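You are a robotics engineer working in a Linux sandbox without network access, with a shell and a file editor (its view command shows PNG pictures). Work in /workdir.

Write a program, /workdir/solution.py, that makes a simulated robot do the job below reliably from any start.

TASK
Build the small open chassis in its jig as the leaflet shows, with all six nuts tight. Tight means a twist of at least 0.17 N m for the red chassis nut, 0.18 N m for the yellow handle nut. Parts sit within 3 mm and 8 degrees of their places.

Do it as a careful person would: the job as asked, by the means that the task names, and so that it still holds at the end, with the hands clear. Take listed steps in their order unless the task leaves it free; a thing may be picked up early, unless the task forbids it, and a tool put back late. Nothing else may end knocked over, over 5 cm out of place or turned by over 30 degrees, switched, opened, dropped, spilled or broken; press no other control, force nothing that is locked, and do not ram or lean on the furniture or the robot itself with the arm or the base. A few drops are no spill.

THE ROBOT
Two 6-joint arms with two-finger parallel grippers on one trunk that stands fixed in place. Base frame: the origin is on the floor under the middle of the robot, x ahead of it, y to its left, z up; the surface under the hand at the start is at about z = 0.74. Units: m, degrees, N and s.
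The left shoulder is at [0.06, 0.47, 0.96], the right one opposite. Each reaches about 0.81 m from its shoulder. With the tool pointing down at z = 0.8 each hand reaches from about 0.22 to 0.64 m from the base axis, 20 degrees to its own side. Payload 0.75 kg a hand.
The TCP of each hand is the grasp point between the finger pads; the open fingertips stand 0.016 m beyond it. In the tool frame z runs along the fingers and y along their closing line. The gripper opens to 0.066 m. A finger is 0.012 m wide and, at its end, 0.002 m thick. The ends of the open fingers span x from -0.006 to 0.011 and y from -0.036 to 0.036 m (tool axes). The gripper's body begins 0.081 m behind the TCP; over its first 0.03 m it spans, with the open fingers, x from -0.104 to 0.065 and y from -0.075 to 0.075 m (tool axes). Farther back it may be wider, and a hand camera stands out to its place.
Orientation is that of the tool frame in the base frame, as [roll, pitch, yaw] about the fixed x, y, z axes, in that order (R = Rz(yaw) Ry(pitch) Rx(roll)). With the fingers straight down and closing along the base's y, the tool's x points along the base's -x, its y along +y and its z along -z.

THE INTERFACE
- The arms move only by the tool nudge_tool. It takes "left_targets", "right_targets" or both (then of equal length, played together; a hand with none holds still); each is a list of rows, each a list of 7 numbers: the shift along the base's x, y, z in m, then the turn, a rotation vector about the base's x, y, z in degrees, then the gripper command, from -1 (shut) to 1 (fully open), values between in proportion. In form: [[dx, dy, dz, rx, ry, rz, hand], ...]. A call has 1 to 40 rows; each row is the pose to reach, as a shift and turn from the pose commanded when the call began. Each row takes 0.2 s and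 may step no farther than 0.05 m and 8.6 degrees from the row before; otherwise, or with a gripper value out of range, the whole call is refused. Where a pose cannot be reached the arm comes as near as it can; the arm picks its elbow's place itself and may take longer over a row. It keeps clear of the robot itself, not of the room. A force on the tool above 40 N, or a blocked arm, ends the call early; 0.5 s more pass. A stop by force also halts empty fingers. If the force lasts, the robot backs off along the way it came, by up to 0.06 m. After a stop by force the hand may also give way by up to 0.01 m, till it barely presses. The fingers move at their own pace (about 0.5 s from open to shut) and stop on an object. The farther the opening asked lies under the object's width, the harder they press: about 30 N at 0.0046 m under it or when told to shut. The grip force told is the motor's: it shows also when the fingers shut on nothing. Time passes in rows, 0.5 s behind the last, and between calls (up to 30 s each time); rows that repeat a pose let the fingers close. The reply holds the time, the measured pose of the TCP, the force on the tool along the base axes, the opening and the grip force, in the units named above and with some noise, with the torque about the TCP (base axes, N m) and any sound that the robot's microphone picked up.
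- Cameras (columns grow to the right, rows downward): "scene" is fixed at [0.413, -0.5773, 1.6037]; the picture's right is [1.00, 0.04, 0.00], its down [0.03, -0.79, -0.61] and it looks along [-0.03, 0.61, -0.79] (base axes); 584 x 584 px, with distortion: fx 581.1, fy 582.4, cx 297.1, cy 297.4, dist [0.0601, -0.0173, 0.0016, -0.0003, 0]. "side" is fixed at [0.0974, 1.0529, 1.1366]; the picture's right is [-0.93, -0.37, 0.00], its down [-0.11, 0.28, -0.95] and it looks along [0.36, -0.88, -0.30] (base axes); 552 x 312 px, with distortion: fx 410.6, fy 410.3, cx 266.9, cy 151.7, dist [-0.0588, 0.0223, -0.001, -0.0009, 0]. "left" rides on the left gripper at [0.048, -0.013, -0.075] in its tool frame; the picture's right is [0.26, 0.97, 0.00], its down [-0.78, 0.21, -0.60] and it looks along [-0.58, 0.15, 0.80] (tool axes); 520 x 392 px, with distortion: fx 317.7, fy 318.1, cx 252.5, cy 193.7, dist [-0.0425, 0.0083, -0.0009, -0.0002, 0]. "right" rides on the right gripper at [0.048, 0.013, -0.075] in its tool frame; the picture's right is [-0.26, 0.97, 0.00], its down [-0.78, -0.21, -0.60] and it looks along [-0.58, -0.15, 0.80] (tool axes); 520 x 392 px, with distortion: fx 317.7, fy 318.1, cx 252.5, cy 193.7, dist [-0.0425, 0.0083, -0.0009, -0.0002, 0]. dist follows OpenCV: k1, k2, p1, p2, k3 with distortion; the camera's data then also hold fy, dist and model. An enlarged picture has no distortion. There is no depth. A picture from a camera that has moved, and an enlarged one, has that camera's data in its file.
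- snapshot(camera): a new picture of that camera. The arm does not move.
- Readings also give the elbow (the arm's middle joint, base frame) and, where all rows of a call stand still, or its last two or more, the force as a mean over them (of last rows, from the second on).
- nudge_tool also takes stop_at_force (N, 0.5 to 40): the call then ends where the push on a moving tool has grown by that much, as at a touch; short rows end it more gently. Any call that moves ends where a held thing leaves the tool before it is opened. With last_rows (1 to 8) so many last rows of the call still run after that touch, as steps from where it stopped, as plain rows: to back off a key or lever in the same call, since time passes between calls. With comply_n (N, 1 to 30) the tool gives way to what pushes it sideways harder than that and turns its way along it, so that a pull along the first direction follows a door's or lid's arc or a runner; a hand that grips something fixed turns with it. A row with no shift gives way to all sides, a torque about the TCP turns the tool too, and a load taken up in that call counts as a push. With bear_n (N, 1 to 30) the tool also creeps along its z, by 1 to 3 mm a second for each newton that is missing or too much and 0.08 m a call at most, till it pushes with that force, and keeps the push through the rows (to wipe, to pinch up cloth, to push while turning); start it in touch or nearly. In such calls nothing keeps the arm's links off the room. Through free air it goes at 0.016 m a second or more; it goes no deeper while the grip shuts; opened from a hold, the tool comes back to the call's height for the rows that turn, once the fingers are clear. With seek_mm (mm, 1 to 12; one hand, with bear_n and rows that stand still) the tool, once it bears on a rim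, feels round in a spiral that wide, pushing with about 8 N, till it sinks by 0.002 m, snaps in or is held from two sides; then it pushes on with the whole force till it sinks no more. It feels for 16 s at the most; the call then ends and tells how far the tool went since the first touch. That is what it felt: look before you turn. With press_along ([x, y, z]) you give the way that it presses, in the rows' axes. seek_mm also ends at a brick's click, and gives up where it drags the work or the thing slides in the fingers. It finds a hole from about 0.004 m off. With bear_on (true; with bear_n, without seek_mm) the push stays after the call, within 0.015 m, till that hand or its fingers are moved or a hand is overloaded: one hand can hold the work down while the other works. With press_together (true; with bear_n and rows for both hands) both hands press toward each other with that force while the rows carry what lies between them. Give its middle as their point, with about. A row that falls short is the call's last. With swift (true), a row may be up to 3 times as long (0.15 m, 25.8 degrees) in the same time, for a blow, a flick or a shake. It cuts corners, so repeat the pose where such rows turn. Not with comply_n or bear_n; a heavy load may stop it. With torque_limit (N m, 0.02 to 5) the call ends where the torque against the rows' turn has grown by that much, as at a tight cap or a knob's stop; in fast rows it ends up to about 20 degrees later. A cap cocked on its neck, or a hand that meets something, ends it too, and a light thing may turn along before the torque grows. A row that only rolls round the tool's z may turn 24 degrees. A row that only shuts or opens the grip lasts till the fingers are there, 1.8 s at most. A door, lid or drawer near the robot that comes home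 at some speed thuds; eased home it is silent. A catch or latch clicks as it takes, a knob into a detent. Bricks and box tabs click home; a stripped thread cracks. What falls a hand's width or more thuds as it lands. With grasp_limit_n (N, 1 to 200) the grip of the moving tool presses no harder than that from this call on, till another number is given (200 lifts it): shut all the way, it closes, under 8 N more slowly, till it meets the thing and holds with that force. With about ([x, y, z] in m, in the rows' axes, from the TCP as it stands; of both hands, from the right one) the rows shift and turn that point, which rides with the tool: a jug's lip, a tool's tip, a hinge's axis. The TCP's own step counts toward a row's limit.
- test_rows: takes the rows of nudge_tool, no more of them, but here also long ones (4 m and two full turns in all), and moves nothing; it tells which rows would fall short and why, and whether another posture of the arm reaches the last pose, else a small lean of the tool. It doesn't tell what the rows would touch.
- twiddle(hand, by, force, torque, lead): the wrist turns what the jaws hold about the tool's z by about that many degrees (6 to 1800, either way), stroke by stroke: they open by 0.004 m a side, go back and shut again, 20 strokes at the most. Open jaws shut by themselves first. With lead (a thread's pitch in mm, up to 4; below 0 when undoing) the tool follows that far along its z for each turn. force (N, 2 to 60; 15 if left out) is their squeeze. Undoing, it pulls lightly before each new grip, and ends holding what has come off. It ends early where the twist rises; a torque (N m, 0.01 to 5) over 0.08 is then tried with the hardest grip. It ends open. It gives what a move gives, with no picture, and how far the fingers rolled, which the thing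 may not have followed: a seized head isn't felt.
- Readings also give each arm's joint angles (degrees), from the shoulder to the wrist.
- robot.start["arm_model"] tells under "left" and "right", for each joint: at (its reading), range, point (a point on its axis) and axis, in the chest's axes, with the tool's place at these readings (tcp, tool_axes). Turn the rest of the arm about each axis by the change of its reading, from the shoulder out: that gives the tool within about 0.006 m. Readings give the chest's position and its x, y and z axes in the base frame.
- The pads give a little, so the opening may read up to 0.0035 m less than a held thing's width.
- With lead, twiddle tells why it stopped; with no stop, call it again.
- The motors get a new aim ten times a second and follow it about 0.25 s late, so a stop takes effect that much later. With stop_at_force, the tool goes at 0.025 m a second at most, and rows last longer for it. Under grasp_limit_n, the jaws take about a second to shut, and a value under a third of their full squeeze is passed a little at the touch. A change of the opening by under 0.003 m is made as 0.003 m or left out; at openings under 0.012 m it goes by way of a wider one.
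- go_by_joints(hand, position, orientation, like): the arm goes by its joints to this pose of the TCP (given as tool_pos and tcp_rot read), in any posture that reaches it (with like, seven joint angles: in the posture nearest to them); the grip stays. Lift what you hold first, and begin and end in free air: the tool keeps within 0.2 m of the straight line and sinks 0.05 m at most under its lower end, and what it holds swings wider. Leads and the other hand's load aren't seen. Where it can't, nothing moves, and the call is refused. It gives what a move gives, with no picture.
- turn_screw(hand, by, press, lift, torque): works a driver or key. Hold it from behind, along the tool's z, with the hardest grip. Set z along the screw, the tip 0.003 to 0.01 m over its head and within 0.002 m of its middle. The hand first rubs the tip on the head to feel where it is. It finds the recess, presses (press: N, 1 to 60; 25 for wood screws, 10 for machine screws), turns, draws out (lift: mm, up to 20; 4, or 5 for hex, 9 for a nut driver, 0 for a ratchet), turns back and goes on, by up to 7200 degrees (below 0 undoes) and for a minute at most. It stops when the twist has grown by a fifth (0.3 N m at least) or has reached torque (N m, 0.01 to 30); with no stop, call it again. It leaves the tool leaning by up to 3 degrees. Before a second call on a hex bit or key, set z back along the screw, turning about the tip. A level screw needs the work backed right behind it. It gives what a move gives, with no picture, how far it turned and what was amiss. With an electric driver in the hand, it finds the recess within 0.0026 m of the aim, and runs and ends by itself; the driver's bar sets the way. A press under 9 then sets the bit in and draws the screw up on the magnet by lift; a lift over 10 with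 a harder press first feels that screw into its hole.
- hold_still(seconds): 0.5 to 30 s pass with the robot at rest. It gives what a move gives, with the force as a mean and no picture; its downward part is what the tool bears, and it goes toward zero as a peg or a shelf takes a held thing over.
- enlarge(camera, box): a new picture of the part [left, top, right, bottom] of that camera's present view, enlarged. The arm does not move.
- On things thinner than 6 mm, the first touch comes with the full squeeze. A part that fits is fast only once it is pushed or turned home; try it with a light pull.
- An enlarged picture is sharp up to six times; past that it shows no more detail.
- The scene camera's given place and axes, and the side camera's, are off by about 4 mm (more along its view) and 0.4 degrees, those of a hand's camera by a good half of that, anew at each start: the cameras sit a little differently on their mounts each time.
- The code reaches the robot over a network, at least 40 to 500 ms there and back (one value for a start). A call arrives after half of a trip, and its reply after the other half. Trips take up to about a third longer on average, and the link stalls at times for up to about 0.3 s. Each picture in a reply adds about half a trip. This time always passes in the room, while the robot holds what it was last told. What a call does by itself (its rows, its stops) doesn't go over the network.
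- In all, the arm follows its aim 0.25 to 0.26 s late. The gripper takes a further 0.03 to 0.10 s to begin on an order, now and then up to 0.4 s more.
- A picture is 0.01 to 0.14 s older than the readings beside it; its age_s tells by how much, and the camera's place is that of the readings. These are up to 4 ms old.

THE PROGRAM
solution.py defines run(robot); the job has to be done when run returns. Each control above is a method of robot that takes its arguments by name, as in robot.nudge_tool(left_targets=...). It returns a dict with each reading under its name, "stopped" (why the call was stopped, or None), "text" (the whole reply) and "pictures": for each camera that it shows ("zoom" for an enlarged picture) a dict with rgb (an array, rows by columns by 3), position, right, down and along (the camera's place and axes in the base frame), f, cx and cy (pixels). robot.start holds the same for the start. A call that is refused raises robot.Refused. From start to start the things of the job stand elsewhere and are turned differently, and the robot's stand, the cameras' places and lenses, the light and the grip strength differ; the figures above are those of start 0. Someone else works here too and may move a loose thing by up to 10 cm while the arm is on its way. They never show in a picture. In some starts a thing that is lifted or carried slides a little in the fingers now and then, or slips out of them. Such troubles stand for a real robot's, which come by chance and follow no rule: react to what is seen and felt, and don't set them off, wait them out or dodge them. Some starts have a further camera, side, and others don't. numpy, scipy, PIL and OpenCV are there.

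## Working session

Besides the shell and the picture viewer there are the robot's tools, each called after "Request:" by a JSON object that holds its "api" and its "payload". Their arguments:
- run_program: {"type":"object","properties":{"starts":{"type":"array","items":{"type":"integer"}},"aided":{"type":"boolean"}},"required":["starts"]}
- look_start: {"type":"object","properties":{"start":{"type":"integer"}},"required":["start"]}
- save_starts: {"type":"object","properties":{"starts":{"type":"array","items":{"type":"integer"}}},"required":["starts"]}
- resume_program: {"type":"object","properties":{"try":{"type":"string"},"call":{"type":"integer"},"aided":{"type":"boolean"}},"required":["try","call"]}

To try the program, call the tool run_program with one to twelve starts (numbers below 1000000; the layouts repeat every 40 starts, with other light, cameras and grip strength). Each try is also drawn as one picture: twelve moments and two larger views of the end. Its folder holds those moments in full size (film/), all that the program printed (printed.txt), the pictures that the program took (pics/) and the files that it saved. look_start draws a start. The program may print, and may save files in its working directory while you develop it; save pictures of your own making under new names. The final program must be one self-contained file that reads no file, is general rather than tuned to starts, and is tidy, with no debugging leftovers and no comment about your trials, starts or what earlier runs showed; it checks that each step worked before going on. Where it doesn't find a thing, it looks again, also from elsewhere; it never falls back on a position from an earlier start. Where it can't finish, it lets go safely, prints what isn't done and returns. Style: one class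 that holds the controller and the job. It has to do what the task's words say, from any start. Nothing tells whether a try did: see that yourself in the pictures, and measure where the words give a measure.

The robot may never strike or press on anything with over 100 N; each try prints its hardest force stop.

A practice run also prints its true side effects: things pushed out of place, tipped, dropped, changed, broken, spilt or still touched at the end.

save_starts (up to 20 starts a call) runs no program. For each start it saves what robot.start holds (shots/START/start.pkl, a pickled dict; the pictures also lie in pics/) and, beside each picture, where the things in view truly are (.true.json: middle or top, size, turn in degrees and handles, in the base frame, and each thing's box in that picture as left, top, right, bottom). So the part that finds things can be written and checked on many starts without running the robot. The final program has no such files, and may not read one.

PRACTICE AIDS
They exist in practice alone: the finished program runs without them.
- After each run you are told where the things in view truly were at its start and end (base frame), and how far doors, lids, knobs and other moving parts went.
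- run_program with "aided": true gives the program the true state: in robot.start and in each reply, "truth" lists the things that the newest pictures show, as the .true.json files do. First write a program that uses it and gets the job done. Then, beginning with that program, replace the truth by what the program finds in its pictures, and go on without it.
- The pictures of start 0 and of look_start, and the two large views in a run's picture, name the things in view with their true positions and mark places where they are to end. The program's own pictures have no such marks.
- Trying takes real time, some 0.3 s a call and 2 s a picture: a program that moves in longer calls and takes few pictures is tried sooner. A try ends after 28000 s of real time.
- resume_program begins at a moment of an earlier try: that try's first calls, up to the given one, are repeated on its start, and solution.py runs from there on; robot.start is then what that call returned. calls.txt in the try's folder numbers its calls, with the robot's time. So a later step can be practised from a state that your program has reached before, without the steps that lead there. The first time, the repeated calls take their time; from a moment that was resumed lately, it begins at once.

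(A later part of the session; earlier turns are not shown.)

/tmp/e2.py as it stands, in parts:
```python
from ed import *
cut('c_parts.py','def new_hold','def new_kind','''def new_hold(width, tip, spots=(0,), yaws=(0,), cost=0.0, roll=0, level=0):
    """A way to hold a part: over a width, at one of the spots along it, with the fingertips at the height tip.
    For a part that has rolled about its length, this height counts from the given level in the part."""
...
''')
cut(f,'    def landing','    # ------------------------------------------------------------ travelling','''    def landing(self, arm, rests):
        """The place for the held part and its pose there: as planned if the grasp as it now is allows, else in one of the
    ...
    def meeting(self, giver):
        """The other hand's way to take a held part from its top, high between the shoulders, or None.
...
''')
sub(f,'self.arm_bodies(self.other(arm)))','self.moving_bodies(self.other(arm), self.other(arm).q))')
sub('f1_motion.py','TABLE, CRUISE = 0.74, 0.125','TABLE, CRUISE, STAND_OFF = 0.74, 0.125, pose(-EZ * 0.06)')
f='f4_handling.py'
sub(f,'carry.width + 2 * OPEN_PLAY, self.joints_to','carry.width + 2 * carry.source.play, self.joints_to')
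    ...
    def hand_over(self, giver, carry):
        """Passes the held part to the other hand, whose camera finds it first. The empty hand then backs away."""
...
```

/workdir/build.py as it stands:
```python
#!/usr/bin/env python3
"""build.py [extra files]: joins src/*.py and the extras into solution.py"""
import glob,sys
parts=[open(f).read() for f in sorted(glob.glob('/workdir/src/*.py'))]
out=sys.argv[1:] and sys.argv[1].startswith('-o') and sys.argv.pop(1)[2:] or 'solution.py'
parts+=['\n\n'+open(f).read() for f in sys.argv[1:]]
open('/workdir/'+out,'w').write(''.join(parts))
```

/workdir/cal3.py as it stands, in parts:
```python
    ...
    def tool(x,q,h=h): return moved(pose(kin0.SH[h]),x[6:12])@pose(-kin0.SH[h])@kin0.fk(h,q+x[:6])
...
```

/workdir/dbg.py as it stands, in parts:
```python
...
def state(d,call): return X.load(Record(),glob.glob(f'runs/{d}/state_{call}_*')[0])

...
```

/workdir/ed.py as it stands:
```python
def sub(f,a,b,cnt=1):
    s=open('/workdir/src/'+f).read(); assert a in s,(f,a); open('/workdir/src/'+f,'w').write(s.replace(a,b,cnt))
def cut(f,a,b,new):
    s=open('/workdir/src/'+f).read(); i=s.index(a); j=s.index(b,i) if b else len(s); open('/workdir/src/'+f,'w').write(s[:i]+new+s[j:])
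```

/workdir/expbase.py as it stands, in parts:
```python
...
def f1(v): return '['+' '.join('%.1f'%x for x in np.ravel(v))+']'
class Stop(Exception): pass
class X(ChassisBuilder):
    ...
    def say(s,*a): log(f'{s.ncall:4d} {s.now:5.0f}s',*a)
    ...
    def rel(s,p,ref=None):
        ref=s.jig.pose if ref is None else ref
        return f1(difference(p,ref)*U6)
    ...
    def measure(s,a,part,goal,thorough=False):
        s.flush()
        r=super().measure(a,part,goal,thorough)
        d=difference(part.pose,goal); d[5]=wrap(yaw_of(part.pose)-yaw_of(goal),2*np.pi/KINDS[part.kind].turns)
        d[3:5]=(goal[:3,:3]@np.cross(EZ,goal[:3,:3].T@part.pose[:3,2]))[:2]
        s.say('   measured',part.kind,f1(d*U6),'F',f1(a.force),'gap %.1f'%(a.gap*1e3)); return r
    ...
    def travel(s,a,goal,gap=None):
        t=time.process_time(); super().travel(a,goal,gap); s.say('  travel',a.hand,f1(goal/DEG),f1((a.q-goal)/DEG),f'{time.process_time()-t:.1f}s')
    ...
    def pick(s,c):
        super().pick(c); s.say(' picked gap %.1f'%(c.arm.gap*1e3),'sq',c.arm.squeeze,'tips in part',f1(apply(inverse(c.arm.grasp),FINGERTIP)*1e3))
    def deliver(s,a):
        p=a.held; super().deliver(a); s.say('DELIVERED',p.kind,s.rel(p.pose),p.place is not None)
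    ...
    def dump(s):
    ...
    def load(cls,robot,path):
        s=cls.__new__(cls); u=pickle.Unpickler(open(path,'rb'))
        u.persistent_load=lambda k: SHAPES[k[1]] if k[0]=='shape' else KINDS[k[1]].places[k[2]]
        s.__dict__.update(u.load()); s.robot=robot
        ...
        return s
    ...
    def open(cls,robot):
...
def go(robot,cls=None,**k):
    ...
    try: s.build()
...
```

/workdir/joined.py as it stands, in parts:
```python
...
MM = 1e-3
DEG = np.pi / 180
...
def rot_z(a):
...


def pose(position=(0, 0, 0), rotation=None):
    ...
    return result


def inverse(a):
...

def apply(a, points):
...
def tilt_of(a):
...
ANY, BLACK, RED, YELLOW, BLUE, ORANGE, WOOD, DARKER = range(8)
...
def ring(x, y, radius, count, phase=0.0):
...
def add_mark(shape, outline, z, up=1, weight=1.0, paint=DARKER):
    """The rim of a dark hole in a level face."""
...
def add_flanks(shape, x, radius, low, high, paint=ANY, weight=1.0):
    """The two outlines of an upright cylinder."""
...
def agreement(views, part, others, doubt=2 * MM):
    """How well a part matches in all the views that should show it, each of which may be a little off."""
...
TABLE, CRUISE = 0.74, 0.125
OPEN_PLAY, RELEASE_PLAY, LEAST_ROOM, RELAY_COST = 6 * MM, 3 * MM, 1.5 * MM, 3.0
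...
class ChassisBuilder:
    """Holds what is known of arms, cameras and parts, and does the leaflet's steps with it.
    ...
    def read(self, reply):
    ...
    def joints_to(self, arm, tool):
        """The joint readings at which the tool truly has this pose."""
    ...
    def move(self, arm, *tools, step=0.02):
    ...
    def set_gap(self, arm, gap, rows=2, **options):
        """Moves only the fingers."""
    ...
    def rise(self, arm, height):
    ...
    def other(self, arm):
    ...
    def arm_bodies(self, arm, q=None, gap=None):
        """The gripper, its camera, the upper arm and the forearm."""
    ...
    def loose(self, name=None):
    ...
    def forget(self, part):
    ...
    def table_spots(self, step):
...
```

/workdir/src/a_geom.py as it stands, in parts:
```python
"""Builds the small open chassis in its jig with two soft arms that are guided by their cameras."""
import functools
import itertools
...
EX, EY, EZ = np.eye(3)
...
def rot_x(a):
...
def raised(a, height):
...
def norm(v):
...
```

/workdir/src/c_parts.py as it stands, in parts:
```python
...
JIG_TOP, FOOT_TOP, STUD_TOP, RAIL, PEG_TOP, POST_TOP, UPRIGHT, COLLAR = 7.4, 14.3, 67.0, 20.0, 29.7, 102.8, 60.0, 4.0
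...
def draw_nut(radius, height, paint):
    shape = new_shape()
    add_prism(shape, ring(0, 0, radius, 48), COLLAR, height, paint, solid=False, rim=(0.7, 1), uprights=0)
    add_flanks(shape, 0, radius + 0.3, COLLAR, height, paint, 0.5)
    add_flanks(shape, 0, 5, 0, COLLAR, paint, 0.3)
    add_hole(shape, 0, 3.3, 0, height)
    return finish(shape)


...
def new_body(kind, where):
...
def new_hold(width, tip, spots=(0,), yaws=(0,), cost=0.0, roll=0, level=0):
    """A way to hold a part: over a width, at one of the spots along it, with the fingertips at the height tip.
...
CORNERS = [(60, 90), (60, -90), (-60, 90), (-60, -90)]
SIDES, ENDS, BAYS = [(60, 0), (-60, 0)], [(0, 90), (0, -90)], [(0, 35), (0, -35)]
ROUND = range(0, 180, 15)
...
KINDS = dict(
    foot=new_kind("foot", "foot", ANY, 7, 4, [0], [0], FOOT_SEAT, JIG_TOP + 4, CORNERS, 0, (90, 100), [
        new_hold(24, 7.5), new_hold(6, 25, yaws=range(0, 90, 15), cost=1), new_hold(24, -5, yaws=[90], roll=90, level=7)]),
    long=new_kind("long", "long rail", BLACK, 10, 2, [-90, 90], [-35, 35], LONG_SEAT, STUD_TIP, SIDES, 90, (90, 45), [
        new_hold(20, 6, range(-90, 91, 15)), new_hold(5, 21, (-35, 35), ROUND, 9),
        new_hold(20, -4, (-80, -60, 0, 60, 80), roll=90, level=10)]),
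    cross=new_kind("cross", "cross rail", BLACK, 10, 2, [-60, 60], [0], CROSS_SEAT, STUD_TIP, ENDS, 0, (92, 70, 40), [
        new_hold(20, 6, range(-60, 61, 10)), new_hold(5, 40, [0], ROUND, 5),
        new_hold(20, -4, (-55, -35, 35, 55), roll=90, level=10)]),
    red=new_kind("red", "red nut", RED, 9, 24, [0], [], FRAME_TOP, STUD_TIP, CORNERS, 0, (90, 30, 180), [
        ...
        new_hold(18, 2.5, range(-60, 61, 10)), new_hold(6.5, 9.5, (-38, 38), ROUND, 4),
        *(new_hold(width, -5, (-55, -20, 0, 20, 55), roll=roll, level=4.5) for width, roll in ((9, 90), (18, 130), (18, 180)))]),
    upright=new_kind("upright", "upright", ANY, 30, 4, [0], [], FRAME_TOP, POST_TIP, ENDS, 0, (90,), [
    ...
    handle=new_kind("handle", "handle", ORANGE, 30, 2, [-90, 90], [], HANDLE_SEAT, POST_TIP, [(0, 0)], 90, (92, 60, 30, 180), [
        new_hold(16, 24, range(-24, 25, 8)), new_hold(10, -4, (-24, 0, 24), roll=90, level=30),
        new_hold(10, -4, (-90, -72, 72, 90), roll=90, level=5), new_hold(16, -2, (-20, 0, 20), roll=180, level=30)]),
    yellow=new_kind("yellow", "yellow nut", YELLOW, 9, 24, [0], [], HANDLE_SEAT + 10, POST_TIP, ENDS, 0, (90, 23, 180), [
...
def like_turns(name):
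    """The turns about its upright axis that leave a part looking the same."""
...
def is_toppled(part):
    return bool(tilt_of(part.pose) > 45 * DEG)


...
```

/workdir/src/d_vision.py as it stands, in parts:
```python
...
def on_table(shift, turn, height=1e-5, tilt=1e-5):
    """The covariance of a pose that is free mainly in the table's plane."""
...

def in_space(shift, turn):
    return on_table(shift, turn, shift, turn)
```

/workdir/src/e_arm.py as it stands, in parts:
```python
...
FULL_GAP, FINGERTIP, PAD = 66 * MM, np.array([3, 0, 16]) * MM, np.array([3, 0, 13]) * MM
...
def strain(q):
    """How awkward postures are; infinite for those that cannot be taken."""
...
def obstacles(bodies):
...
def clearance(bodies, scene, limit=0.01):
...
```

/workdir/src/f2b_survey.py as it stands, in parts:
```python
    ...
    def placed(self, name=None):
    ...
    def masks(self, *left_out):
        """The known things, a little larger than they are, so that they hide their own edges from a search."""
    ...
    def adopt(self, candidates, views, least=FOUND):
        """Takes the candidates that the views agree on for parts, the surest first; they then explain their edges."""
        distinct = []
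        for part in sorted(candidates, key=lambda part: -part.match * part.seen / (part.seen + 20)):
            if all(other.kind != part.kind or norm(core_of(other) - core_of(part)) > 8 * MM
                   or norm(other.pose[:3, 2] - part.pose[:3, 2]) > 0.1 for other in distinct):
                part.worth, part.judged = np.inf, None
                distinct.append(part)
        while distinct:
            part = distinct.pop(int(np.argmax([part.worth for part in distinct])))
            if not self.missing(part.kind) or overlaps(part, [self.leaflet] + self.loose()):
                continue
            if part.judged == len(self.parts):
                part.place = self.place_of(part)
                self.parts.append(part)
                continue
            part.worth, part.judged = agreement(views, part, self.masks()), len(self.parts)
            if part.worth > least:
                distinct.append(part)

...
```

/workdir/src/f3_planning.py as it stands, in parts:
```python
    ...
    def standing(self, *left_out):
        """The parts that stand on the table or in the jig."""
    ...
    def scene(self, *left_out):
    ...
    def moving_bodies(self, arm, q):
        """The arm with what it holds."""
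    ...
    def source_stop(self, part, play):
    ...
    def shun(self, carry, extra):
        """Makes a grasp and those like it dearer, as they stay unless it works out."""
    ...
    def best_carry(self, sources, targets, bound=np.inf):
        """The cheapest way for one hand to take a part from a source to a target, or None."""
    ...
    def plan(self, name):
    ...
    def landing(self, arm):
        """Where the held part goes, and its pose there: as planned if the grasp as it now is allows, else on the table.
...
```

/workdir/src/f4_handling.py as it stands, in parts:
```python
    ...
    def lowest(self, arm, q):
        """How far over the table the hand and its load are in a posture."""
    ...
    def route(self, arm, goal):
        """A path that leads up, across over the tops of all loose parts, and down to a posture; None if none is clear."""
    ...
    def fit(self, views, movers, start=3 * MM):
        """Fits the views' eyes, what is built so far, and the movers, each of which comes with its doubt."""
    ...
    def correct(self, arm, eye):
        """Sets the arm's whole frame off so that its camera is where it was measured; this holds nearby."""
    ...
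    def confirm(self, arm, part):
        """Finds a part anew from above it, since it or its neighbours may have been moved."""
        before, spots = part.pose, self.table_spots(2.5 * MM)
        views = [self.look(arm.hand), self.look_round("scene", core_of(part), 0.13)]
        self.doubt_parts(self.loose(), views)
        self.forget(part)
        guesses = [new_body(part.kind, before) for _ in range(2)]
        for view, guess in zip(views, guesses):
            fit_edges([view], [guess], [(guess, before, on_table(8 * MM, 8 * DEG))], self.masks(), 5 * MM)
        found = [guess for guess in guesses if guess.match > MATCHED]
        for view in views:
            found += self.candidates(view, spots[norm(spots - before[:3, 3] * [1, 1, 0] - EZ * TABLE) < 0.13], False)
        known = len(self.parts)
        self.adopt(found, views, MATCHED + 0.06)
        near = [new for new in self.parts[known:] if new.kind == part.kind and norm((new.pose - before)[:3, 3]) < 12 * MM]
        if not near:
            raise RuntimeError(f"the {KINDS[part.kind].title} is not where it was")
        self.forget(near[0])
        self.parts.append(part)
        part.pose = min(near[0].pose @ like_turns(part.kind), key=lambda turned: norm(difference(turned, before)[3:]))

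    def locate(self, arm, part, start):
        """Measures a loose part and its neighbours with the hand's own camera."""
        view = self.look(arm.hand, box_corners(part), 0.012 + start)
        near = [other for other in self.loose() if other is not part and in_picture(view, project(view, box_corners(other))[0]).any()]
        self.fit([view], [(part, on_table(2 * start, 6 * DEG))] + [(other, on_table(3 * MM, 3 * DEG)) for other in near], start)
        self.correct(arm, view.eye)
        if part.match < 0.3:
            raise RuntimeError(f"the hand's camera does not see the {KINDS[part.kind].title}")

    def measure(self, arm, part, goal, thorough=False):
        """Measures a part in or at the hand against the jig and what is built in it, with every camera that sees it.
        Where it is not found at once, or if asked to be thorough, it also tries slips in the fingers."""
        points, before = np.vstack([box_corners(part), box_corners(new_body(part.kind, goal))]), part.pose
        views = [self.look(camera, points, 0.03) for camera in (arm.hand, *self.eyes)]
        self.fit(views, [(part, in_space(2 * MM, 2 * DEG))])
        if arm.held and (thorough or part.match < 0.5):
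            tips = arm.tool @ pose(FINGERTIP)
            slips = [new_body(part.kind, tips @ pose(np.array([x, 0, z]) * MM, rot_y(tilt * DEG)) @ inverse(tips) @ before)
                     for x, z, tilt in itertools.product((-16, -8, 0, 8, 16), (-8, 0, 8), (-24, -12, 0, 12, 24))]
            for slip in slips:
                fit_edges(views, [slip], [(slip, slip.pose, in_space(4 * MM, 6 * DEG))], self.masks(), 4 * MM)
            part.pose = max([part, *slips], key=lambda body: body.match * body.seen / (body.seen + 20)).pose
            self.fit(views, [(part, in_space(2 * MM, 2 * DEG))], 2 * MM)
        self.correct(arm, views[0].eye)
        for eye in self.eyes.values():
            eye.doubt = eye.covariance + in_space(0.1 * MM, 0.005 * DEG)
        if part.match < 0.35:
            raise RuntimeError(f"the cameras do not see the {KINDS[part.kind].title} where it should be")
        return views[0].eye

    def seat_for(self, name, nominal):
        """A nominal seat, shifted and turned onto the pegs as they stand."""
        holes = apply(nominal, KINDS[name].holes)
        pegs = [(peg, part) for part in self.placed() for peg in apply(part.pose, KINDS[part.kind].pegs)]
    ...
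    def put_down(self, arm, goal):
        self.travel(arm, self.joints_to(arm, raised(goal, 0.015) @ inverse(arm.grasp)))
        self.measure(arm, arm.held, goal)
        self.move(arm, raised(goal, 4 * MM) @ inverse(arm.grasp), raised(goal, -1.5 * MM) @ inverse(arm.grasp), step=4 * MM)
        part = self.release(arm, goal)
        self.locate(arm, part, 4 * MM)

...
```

```bash
cd /workdir && python3 - <<'EOF'
s=open('/tmp/e2.py').read()
i=s.index("cut(f,'    def landing'")
s="from ed import *\nf='f3_planning.py'\n"+s[i:].replace("'    # ------------------------------------------------------------ travelling'","None",1).replace("sub(f,'self.arm_bodies(self.other(arm)))'","sub('f4_handling.py','self.arm_bodies(self.other(arm)))'")
exec(s)
sub('c_parts.py','SIDES, ENDS, BAYS','FLANKS, ENDS, BAYS'); sub('c_parts.py','STUD_TIP, SIDES','STUD_TIP, FLANKS')
sub('c_parts.py','''    add_flanks(shape, 0, 5, 0, COLLAR, paint, 0.3)
''','''    add_flanks(shape, 0, 5, 0, COLLAR, paint, 0.3)
    add_mark(shape, ring(0, 0, 5, 24), 0, -1, 0.7, ANY)
''')
f='f2b_survey.py'
sub(f,'''they then explain their edges."""''','''they then explain their edges.
        In doubt, a part stands upright."""''')
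sub(f,'''            part.worth, part.judged = agreement(views, part, self.masks()), len(self.parts)
            if part.worth > least:
''','''            match = agreement(views, part, self.masks())
            part.worth, part.judged = match - 0.04 * (tilt_of(part.pose) > DEG) - 0.04 * is_toppled(part), len(self.parts)
            if match > least:
''')
sub('d_vision.py','''def in_space(shift, turn):
    return on_table(shift, turn, shift, turn)
''','''def in_space(shift, turn):
    return on_table(shift, turn, shift, turn)


def lying_doubt(part, shift, turn):
    """The covariance of a loose part's pose; one that is not level may be off in height and tilt, too."""
    return on_table(shift, turn, 1.5 * MM, 5 * DEG) if tilt_of(part.pose) > DEG else on_table(shift, turn)
''')
f='f4_handling.py'
sub(f,'[(guess, before, on_table(8 * MM, 8 * DEG))]','[(guess, before, lying_doubt(part, 8 * MM, 8 * DEG))]')
sub(f,'''        self.fit([view], [(part, on_table(2 * start, 6 * DEG))] + [(other, on_table(3 * MM, 3 * DEG)) for other in near], start)
''','''        movers = [(part, lying_doubt(part, 2 * start, 6 * DEG))] + [(other, on_table(3 * MM, 3 * DEG)) for other in near]
        self.fit([view], movers, start)
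''')
EOF
cat > t2.py <<'EOF'
from dbg import *
s0=state('027_start56',1064)
for name in sys.argv[1:] or KINDS:
  for k,rest in enumerate(KINDS[name].rests[1:]):
   for spot,yaw in (((-0.1,0.3,0),20),((0.15,-0.35,0),100)):
    s=state('027_start56',1064); s.save=False; s.grasp_costs={}
    s.parts=s.placed(); p=new_body(name,s.jig.pose@pose(spot,rot_z(yaw*DEG))@rest.pose); s.parts.append(p)
    if not is_toppled(p): continue
    t=time.time()
    try: c=ChassisBuilder.plan(s,name)
    except RuntimeError as e: print(name,round(tilt_of(p.pose)/DEG),e); continue
    a=c.arm; a.held,a.grasp,a.carry=p,inverse(c.take)@p.pose,c; t1=time.time()
    l=s.landing(a,KINDS[name].rests[:1]); t2=time.time(); m=s.meeting(a)
    print(name,round(tilt_of(p.pose)/DEG),a.hand,'cost %.1f'%c.cost,'tip',f1(apply(c.grasp,FINGERTIP)*1e3),'z',f1(c.take[:3,2]),'land',l is not None,'|',m and ('%.1f'%m.cost,f1(m.source.posture/DEG),f1(s.joints_to(m.arm,m.take)/DEG),f1(apply(m.grasp,FINGERTIP)*1e3),'lean %.0f'%(np.arccos(-m.grasp[2,2])/DEG)),'%.1f %.1f %.1f'%(t1-t,t2-t1,time.time()-t2))
EOF
OMP_NUM_THREADS=1 python3 t2.py
```

```text
foot 90 left cost 0.2 tip [0.0 -5.0 7.0] z [-0.0 0.0 -1.0] land False | ('0.3', '[-62.4 11.1 98.4 2.8 28.3 -6.7]', '[44.7 22.3 81.4 46.1 71.8 -2.1]', '[0.0 0.0 7.5]', 'lean 0') 0.1 0.2 0.9
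foot 90 right cost 0.1 tip [0.0 -4.6 7.0] z [0.1 0.0 -1.0] land False | ('0.4', '[62.6 7.8 103.3 -5.1 25.9 3.4]', '[-44.1 22.1 84.4 -55.9 65.9 4.1]', '[0.0 0.0 7.9]', 'lean 5') 0.0 0.2 0.7
foot 100 left cost 0.1 tip [0.0 -5.0 7.0] z [-0.1 0.2 -1.0] land False | ('0.3', '[-62.4 11.1 98.4 2.8 28.3 -6.7]', '[44.7 22.3 81.4 46.1 71.8 -2.1]', '[0.0 0.0 7.5]', 'lean 0') 0.0 0.2 0.8
foot 100 right cost 0.3 tip [0.0 -3.7 7.0] z [0.1 0.0 -1.0] land False | ('0.4', '[51.7 24.4 72.4 28.4 75.3 13.2]', '[-38.7 50.3 70.8 -97.3 105.3 -1.5]', '[0.0 0.0 7.9]', 'lean 5') 0.0 0.2 0.9
long 90 left cost 0.2 tip [0.0 -4.0 10.0] z [-0.0 0.0 -1.0] land False | ('1.3', '[-62.4 11.1 98.4 2.8 28.3 -6.7]', '[83.8 33.1 109.7 -118.7 80.6 10.4]', '[30.0 0.0 6.9]', 'lean 10') 0.0 0.5 2.1
long 90 right cost 0.8 tip [0.0 -3.1 10.0] z [-0.0 0.2 -1.0] land False | ('1.4', '[51.7 24.4 72.4 28.4 75.3 -76.8]', '[-37.3 37.5 81.1 -84.5 97.1 10.3]', '[-30.0 0.0 7.3]', 'lean 15') 0.0 0.4 1.7
long 45 no hand can get at a long rail
long 45 no hand can get at a long rail
cross 92 left cost 0.8 tip [35.0 -4.0 10.0] z [-0.0 0.0 -1.0] land False | ('0.8', '[-55.7 19.8 79.2 -21.8 59.4 -49.0]', '[60.6 0.3 123.1 98.8 17.6 -27.1]', '[-20.0 0.0 6.9]', 'lean 10') 0.0 0.4 1.2
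cross 92 right cost 1.6 tip [-35.0 -3.1 10.0] z [-0.1 0.2 -1.0] land False | ('1.0', '[51.7 24.4 72.4 28.4 75.3 -76.8]', '[-36.7 36.5 82.5 -83.3 102.5 10.9]', '[-20.0 0.0 6.9]', 'lean 10') 0.0 0.3 0.8
cross 70 left cost 4.3 tip [35.0 -4.0 10.0] z [0.1 -0.3 -0.9] land False | ('0.8', '[-55.7 19.8 79.2 -21.8 59.4 -49.0]', '[60.6 0.3 123.1 98.8 17.6 -27.1]', '[-20.0 0.0 6.9]', 'lean 10') 0.0 0.2 0.9
cross 70 right cost 4.6 tip [35.0 -4.0 10.0] z [0.3 0.1 -0.9] land False | ('1.1', '[47.4 13.4 115.1 109.4 46.0 47.3]', '[-84.0 23.0 91.4 82.0 81.7 51.8]', '[-20.0 0.0 6.9]', 'lean 10') 0.0 0.2 1.0
red 90 left cost 0.3 tip [0.0 -6.0 9.0] z [-0.0 0.0 -1.0] land False | ('0.3', '[-62.1 17.1 83.2 -0.6 52.3 -3.4]', '[41.2 24.0 88.3 64.3 71.7 -2.2]', '[0.0 0.0 6.0]', 'lean 0') 0.1 0.2 0.5
red 90 right cost 0.2 tip [0.0 -5.6 9.0] z [0.1 0.0 -1.0] land False | ('0.7', '[62.6 7.8 103.3 -5.1 25.9 3.4]', '[-44.5 22.3 84.3 -56.0 65.5 4.0]', '[0.0 0.0 6.4]', 'lean 5') 0.0 0.1 0.9
red 180 left cost 0.3 tip [0.0 -0.0 10.0] z [-0.0 0.0 -1.0] land False | ('0.3', '[-49.9 13.4 103.6 -78.3 37.2 5.4]', '[47.4 38.7 116.7 142.6 102.8 -0.7]', '[0.0 0.0 6.0]', 'lean 0') 0.1 0.1 0.5
red 180 right cost 0.3 tip [0.0 -0.0 9.6] z [0.1 0.0 -1.0] land False | ('0.4', '[47.4 2.9 103.6 85.3 42.9 -10.4]', '[-47.8 10.0 118.2 -142.8 65.9 -17.4]', '[0.0 0.0 6.0]', 'lean 0') 0.0 0.1 0.6
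carrier 90 left cost 0.7 tip [0.0 -5.0 4.5] z [-0.0 0.0 -1.0] land False | ('1.2', '[-62.4 11.1 98.4 2.8 28.3 -6.7]', '[83.8 31.2 111.5 -119.8 75.7 10.7]', '[40.0 0.0 2.9]', 'lean 5') 0.1 0.2 1.6
carrier 90 right cost 1.3 tip [0.0 -4.1 4.5] z [-0.0 0.2 -1.0] land False | ('1.4', '[51.7 24.4 72.4 28.4 75.3 -76.8]', '[-37.1 37.6 80.8 -84.5 97.3 10.1]', '[-30.0 0.0 3.8]', 'lean 15') 0.0 0.2 1.3
carrier 45 no hand can get at a board carrier
carrier 45 no hand can get at a board carrier
carrier 130 left cost 0.4 tip [0.0 -3.8 7.7] z [-0.0 0.0 -1.0] land False | ('0.8', '[-48.0 15.8 110.8 -112.3 45.3 38.9]', '[44.9 10.9 103.5 63.3 42.2 0.3]', '[30.0 0.0 2.5]', 'lean 0') 0.0 0.3 1.7
carrier 130 right cost 1.0 tip [0.0 -3.2 7.2] z [-0.0 0.2 -1.0] land False | ('0.9', '[46.7 19.5 118.4 127.5 62.7 29.4]', '[-74.3 17.6 123.2 131.4 56.1 35.3]', '[30.0 0.0 2.5]', 'lean 0') 0.0 0.3 1.4
carrier 180 left cost 0.1 tip [0.0 -0.0 9.5] z [-0.0 0.0 -1.0] land False | ('0.4', '[-47.4 21.6 114.3 -131.3 61.6 -32.6]', '[43.8 17.2 122.5 125.5 65.3 29.1]', '[0.0 0.0 2.5]', 'lean 0') 0.0 0.3 1.3
carrier 180 right cost 0.7 tip [0.0 -0.0 8.6] z [-0.0 0.2 -1.0] land False | ('0.7', '[47.4 13.4 115.1 109.4 46.0 47.3]', '[-44.9 25.8 118.9 -134.9 72.9 -25.1]', '[20.0 0.0 2.5]', 'lean 0') 0.0 0.3 1.4
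upright 90 left cost 1.6 tip [0.0 -6.0 15.0] z [-0.0 0.0 -1.0] land False | ('0.3', '[-62.4 11.1 98.4 2.8 28.3 -6.7]', '[42.4 20.6 80.1 45.4 75.6 -1.4]', '[0.0 0.0 44.0]', 'lean 0') 0.0 0.3 0.5
upright 90 right cost 1.4 tip [0.0 -6.0 15.0] z [-0.0 0.0 -1.0] land False | ('0.3', '[62.6 7.8 103.3 -5.1 25.9 3.4]', '[-42.8 23.8 74.7 -48.2 77.0 -3.2]', '[0.0 0.0 44.0]', 'lean 0') 0.0 0.3 0.5
handle 92 left cost 0.4 tip [0.0 -4.0 30.0] z [-0.0 0.0 -1.0] land False | ('1.7', '[-51.7 28.3 65.6 -31.1 78.1 -17.5]', '[76.9 7.7 114.2 -87.5 31.2 3.5]', '[24.0 0.0 25.3]', 'lean 15') 0.1 0.3 2.2
handle 92 right cost 1.4 tip [0.0 -2.7 30.0] z [-0.1 0.2 -1.0] land False | ('1.3', '[51.7 24.4 72.4 28.4 75.3 -76.8]', '[-37.7 38.8 80.7 -85.9 97.0 15.8]', '[-24.0 0.0 25.3]', 'lean 15') 0.0 0.4 0.9
handle 60 left cost 5.2 tip [0.0 -4.0 30.0] z [0.2 -0.5 -0.9] land False | ('1.7', '[-51.7 28.3 65.6 -31.1 78.1 -17.5]', '[76.9 7.7 114.2 -87.5 31.2 3.5]', '[24.0 0.0 25.3]', 'lean 15') 0.0 0.3 2.4
handle 60 right cost 5.3 tip [0.0 -4.0 30.0] z [0.5 0.1 -0.9] land False | ('1.9', '[47.4 13.4 115.1 109.4 46.0 47.3]', '[-82.6 22.6 91.1 74.0 74.6 55.0]', '[-24.0 0.0 25.7]', 'lean 20') 0.0 0.4 1.8
handle 180 left cost 1.2 tip [0.0 -0.0 32.0] z [-0.0 0.0 -1.0] land False | ('0.4', '[-47.4 21.6 114.3 -131.3 61.6 -32.6]', '[43.9 17.3 122.3 125.5 65.2 29.1]', '[0.0 0.0 24.0]', 'lean 0') 0.1 0.4 0.6
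handle 180 right cost 1.8 tip [0.0 -0.0 31.1] z [-0.0 0.2 -1.0] land False | ('0.8', '[47.4 13.4 115.1 109.4 46.0 47.3]', '[-45.1 26.6 118.6 -135.1 73.2 -24.7]', '[24.0 0.0 24.0]', 'lean 0') 0.1 0.3 0.6
yellow 90 left cost 0.2 tip [0.0 -7.0 10.0] z [-0.0 0.0 -1.0] land False | ('0.3', '[-62.1 17.1 83.2 -0.6 52.3 -3.4]', '[41.4 24.0 88.2 64.3 71.6 -2.0]', '[0.0 0.0 6.0]', 'lean 0') 0.2 0.3 0.8
yellow 90 right cost 0.0 tip [0.0 -6.6 10.0] z [0.1 0.0 -1.0] land False | ('0.9', '[62.6 7.8 103.3 -5.1 25.9 3.4]', '[-44.7 22.4 84.1 -55.9 65.4 3.8]', '[0.0 0.0 6.4]', 'lean 5') 0.0 0.2 1.7
yellow 180 left cost 0.3 tip [0.0 -0.0 11.0] z [-0.0 0.0 -1.0] land False | ('0.3', '[-49.9 13.4 103.6 -78.3 37.2 5.4]', '[47.5 38.7 116.6 142.7 102.6 -0.6]', '[0.0 0.0 6.0]', 'lean 0') 0.1 0.2 0.8
yellow 180 right cost 0.4 tip [0.0 -0.0 10.6] z [0.1 0.0 -1.0] land False | ('0.4', '[47.4 2.9 103.6 85.3 42.9 -10.4]', '[-47.9 10.1 118.0 -142.8 65.8 -17.4]', '[0.0 0.0 6.0]', 'lean 0') 0.1 0.1 0.7
```

```bash
cd /workdir && cat > /tmp/e3.py <<'EOF'
from ed import *
f='c_parts.py'
sub(f,'new_hold(20, -4, (-80, -60, 0, 60, 80), roll=90, level=10)','*(new_hold(width, -4, (-80, -60, 0, 60, 80), roll=roll, level=10) for width, roll in ((28, 45), (20, 90)))')
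sub(f,'new_hold(20, -4, (-55, -35, 35, 55), roll=90, level=10)','*(new_hold(width, -4, (-55, -35, 35, 55), roll=roll, level=10) for width, roll in ((28, 45), (20, 90)))')
sub(f,'*(new_hold(width, -5, (-55, -20, 0, 20, 55), roll=roll, level=4.5) for width, roll in ((9, 90), (18, 130), (18, 180)))','*(new_hold(9 if roll == 90 else 18, -5, (-55, -20, 0, 20, 55), roll=roll, level=4.5) for roll in (45, 90, 130, 180))')
sub(f,'''        new_hold(16, 24, range(-24, 25, 8)), new_hold(10, -4, (-24, 0, 24), roll=90, level=30),
        new_hold(10, -4, (-90, -72, 72, 90), roll=90, level=5), new_hold(16, -2, (-20, 0, 20), roll=180, level=30)]),''','''        new_hold(16, 24, range(-24, 25, 8)), new_hold(10, -4, (-90, -72, 72, 90), roll=90, level=5),
        *(new_hold(width, tip, (-20, 20), roll=roll, level=30) for width, tip, roll in ((18, -7, 45), (10, -4, 90), (16, -2, 180)))]),''')
sub(f,'tilt_of(part.pose) > 45 * DEG','tilt_of(part.pose) > (45 if KINDS[part.kind].turns > 2 else 25) * DEG')
f='f4_handling.py'
sub(f,'''        self.correct(arm, views[0].eye)
        for eye in self.eyes.values():
            eye.doubt = eye.covariance + in_space(0.1 * MM, 0.005 * DEG)
        if part.match < 0.35:
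            raise RuntimeError(f"the cameras do not see the {KINDS[part.kind].title} where it should be")
        return views[0].eye
''','''        if part.match < 0.35:
            part.pose = before
            raise RuntimeError(f"the cameras do not see the {KINDS[part.kind].title} where it should be")
        self.correct(arm, views[0].eye)
        for eye in self.eyes.values():
            eye.doubt = eye.covariance + in_space(0.1 * MM, 0.005 * DEG)
''')
sub(f,'''        self.measure(arm, arm.held, goal)
        self.move(arm, raised(goal, 4''','''        with contextlib.suppress(RuntimeError):
            self.measure(arm, arm.held, goal)
        self.move(arm, raised(goal, 4''')
sub(f,'''        if landing is None:
            self.measure(arm, part, part.pose, True)
            carry = self.meeting(arm) if arm.carry.tries < 4 else None
            if carry:
                return self.hand_over(arm, carry)
            landing = self.landing(arm, rests)
''','''        if landing is None and arm.carry.tries < 4:
            self.rise(arm, max(CRUISE - self.lowest(arm, arm.q), 0.01))
            self.measure(arm, part, part.pose, True)
            carry = self.meeting(arm)
            if carry:
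                return self.hand_over(arm, carry)
        landing = landing or self.landing(arm, rests)
''')
sub('a_geom.py','import functools','import contextlib\nimport functools')
EOF
python3 /tmp/e3.py; grep -n "= self.measure\|=super().measure" src/* expbase.py; OMP_NUM_THREADS=1 python3 t2.py long cross carrier handle | grep -v " 9[02] \|180\|130" | cut -c1-200
cat > e15.py <<'EOF'
class T(X):
    todo=None
    def topple(s,name,ang):
        part=min(s.loose(name),key=lambda p:p.pose[0,3]); src=s.source_stop(part,OPEN_PLAY)
        c=s.best_carry([src],[src]); s.pick(c); a=c.arm
        around=obstacles([s.jig,s.leaflet]+s.standing()); scene=s.scene(); best=None
        spots=[p for p in s.table_spots(0.03) if -0.15<(p-s.jig.pose[:3,3])[0]<0.12 and abs((p-s.jig.pose[:3,3])[1])<0.42]
        spots=sorted(spots,key=lambda p:-norm(around.points[:,:2]-p[:2]).min())
        for p in spots[:60]:
            for yaw in range(0,360,30):
                for sg in (1,-1):
                  for lt in like_turns(name)[::max(1,KINDS[name].turns//4)]:
                    w=pose(p+EZ*0.045,rot_z(yaw*DEG)@rot_x(sg*ang*DEG))@lt
                    q=s.joints_to(a,w@inverse(a.grasp))
                    if strain(q)<1 and clearance(s.moving_bodies(a,q),scene,0.02)>0.008 and s.route(a,q): best=q; break
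                  if best is not None: break
                if best is not None: break
            if best is not None: break
        if best is None: s.say('NO TOPPLE POSE'); return
        s.travel(a,best); a.held=None; s.set_gap(a,FULL_GAP,rows=4); s.move(a,a.tool@pose(-EZ*0.04)); s.forget(part); s.focus=p
        raise RuntimeError('toppled on purpose '+name)
    def meeting(s,g):
        m=super().meeting(g); s.say('MEETING',m and ('%.1f'%m.cost,f1(m.source.posture/DEG),f1(s.joints_to(m.arm,m.take)/DEG),f1(apply(m.grasp,FINGERTIP)*1e3))); return m
    def sight_part(s,a,part,doubt):
        t=a.tool; super().sight_part(a,part,doubt); s.say('  sighted',s.rel(a.tool,t))
    def close_in(s,a,tool,tol):
        super().close_in(a,tool,tol); s.say('  closed in',s.rel(a.tool,tool))
    def next_step(s):
        s.dump()
        h=[a for a in s.arms.values() if a.held]; top=[p for p in s.loose() if is_toppled(p) and p.kind==s.cur]
        if h: s.deliver(h[0])
        elif top and s.goes<3:
            s.goes+=1; src=s.source_stop(top[0],OPEN_PLAY); c=s.best_carry([src],[src])
            s.say('RIGHTING',top[0].kind,s.rel(top[0].pose),'tilt %.0f'%(tilt_of(top[0].pose)/DEG),c and (c.cost,c.width,f1(apply(c.grasp,FINGERTIP)*1e3)))
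            if c: s.shun(c,1); s.pick(c)
        elif s.todo:
            s.cur,ang=s.todo.pop(0); s.goes=0; s.topple(s.cur,ang)
        else: return False
        return True
def run(robot):
    L=[('handle',55),('upright',50),('long',58),('foot',55),('cross',55),('red',75),('carrier',62),('yellow',80)]
    k=int(abs(robot.start['left_tool_pos'][0]+robot.start['right_tool_pos'][1])*1e4)%8
    go(robot,T,todo=(L+L)[k:k+3],cur=None,goes=0,TMAX=1150,MAXSET=8)
EOF
python3 build.py devtools.py expbase.py e15.py; python3 -c "import solution"; df -h /workdir | tail -1
```

```text
expbase.py:32:        r=super().measure(a,part,goal,thorough)
long 45 left cost 0.1 tip [0.0 -2.8 7.2] z [-0.0 0.0 -1.0] land False | ('4.1', '[-62.1 17.1 83.2 -0.6 52.3 -3.4]', '[87.1 46.3 58.5 -62.5 90.8 -32.5]', '[75.0 0.0 7.3]', 'lean 15') 0.1 0.5 4.2
long 45 right cost 0.7 tip [0.0 -2.2 7.8] z [-0.0 0.2 -1.0] land False | ('4.1', '[51.7 24.4 72.4 28.4 75.3 103.2]', '[-75.8 26.8 63.4 31.6 93.4 13.6]', '[-45.0 0.0 9.2]', 'lean 40') 0.0 0.4 2.6
cross 70 left cost 4.3 tip [35.0 -4.0 10.0] z [0.1 -0.3 -0.9] land False | ('0.8', '[-55.7 19.8 79.2 -21.8 59.4 -49.0]', '[60.6 0.3 123.1 98.8 17.6 -27.1]', '[-20.0 0.0 6.9]', 'lean 10') 0.0 0.4 1.4
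cross 70 right cost 4.6 tip [35.0 -4.0 10.0] z [0.3 0.1 -0.9] land False | ('1.1', '[47.4 13.4 115.1 109.4 46.0 47.3]', '[-84.0 23.0 91.4 82.0 81.7 51.8]', '[-20.0 0.0 6.9]', 'lean 10') 0.1 0.4 1.5
cross 40 left cost 0.8 tip [35.0 -2.8 7.2] z [0.0 -0.1 -1.0] land False | ('2.6', '[-62.1 17.1 83.2 -0.6 52.3 -3.4]', '[87.5 46.4 58.0 -59.9 87.0 -32.8]', '[60.0 0.0 6.9]', 'lean 10') 0.0 0.4 2.0
cross 40 right cost 1.2 tip [35.0 -2.8 7.2] z [0.1 0.0 -1.0] land False | ('2.5', '[51.7 24.4 72.4 28.4 75.3 103.2]', '[-77.8 25.8 67.1 36.0 94.6 4.7]', '[-20.0 0.0 8.5]', 'lean 30') 0.0 0.4 1.8
carrier 45 left cost 0.5 tip [0.0 -3.5 1.0] z [-0.0 0.0 -1.0] land False | ('4.4', '[-49.9 13.4 103.6 -78.3 37.2 5.4]', '[83.0 29.9 64.4 -37.4 96.5 75.6]', '[-60.0 0.0 5.4]', 'lean 35') 0.0 0.4 5.3
carrier 45 right cost 1.3 tip [-20.0 -3.5 1.0] z [-0.0 0.0 -1.0] land False | ('4.4', '[51.7 24.4 72.4 28.4 75.3 103.2]', '[-77.3 24.9 69.3 35.6 88.4 4.3]', '[-60.0 0.0 5.4]', 'lean 35') 0.0 0.4 2.8
handle 60 left cost 1.7 tip [20.0 -4.9 25.1] z [-0.1 0.2 -1.0] land True | ('4.2', '[-47.2 26.1 75.4 -48.7 71.9 -94.1]', '[48.7 20.3 71.7 30.8 87.5 17.1]', '[-24.0 0.0 27.5]', 'lean 45') 0.0 0.4 3.0
handle 60 right cost 5.4 tip [20.0 -4.0 30.0] z [0.5 0.1 -0.9] land False | ('0.9', '[62.6 7.8 103.3 -5.1 25.9 -86.6]', '[-44.1 34.1 62.3 -47.7 77.7 -5.7]', '[16.0 0.0 24.0]', 'lean 0') 0.0 0.4 0.8
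handle 30 left cost 1.5 tip [20.0 -4.9 25.1] z [0.1 -0.2 -1.0] land True | ('4.2', '[-47.2 26.1 75.4 -48.7 71.9 -94.1]', '[48.7 20.3 71.7 30.8 87.5 17.1]', '[-24.0 0.0 27.5]', 'lean 45') 0.0 0.4 2.9
handle 30 right cost 1.9 tip [20.0 -4.9 25.1] z [0.3 0.0 -1.0] land True | ('2.8', '[51.7 24.4 72.4 28.4 75.3 103.2]', '[-77.1 23.8 70.7 35.7 88.0 4.2]', '[-24.0 0.0 26.9]', 'lean 35') 0.0 0.4 1.1
/dev/vda        252G  3.2G   78G   4% /
```

```bash
cd /workdir && cat > /tmp/e4.py <<'EOF'
from ed import *
sub('f3_planning.py','''                best = self.best_carry([stop], [stop], best.cost if best else np.inf) or best
''','''                carry = self.best_carry([stop], [stop], best.cost if best else np.inf)
                if carry and clearance(self.arm_bodies(taker, self.joints_to(taker, carry.take))[2:], stop.scene, 0.04) > 0.03:
                    best = carry
''')
EOF
python3 /tmp/e4.py; OMP_NUM_THREADS=1 python3 t2.py long | cut -c1-200; cat > t3.py <<'EOF'
from dbg import *
exec(open('e15.py').read())
for name,ang in [('handle',55),('upright',50),('long',58),('foot',55),('cross',55),('red',75),('carrier',62),('yellow',80)]:
    f=sorted(glob.glob('runs/027_start56/state_*'),key=lambda f:int(f.split('_')[-3]))[0]
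    s=T.load(Record(),f); s.save=False; s.grasp_costs={}
    def pick(c):
        a=c.arm; p=c.source.part; a.q=s.joints_to(a,raised(c.take,0.03)); a.held,a.grasp,a.carry=p,inverse(c.take)@p.pose,c; a.gap=c.width
    def travel(a,q): print(name,a.hand,f1(q/DEG),'%.1f'%(time.time()-t)); raise Stop()
    s.pick,s.travel=pick,travel; t=time.time()
    try: s.topple(name,ang)
    except Stop: pass
EOF
OMP_NUM_THREADS=1 python3 t3.py
```

```text
long 90 left cost 0.2 tip [0.0 -4.0 10.0] z [-0.0 0.0 -1.0] land False | ('1.3', '[-62.4 11.1 98.4 2.8 28.3 -6.7]', '[83.8 33.1 109.7 -118.7 80.6 10.4]', '[30.0 0.0 6.9]', 'lean 10') 0.0 0.2 1.5
long 90 right cost 0.8 tip [0.0 -3.1 10.0] z [-0.0 0.2 -1.0] land False | ('1.4', '[51.7 24.4 72.4 28.4 75.3 -76.8]', '[-37.3 37.5 81.1 -84.5 97.1 10.3]', '[-30.0 0.0 7.3]', 'lean 15') 0.0 0.3 1.2
long 45 left cost 0.1 tip [0.0 -2.8 7.2] z [-0.0 0.0 -1.0] land False | ('4.1', '[-62.1 17.1 83.2 -0.6 52.3 -3.4]', '[87.1 46.3 58.5 -62.5 90.8 -32.5]', '[75.0 0.0 7.3]', 'lean 15') 0.0 0.3 2.5
long 45 right cost 0.7 tip [0.0 -2.2 7.8] z [-0.0 0.2 -1.0] land False | ('4.1', '[51.7 24.4 72.4 28.4 75.3 103.2]', '[-75.8 26.8 63.4 31.6 93.4 13.6]', '[-45.0 0.0 9.2]', 'lean 40') 0.0 0.3 1.5
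handle right [44.4 58.5 59.9 67.7 40.9 -5.7] 0.3
upright left [-38.4 26.9 118.6 35.2 77.9 -62.5] 0.3
long left [-37.1 34.6 119.1 41.0 78.5 -68.3] 0.2
foot right [45.4 61.8 54.9 65.9 40.7 -2.8] 0.3
cross left [-33.0 47.8 85.0 48.4 83.4 -52.8] 0.2
red right [-2.5 57.2 81.9 77.6 82.3 -140.8] 0.4
carrier right [68.5 57.7 69.5 -95.3 35.3 23.6] 0.5
  47   147s NO TOPPLE POSE
```

```bash
cd /workdir && sed -i "s/('yellow',80)/('yellow',72)/" e15.py && python3 build.py devtools.py expbase.py e15.py && python3 -c "import solution"
```

```text
(no output)
```

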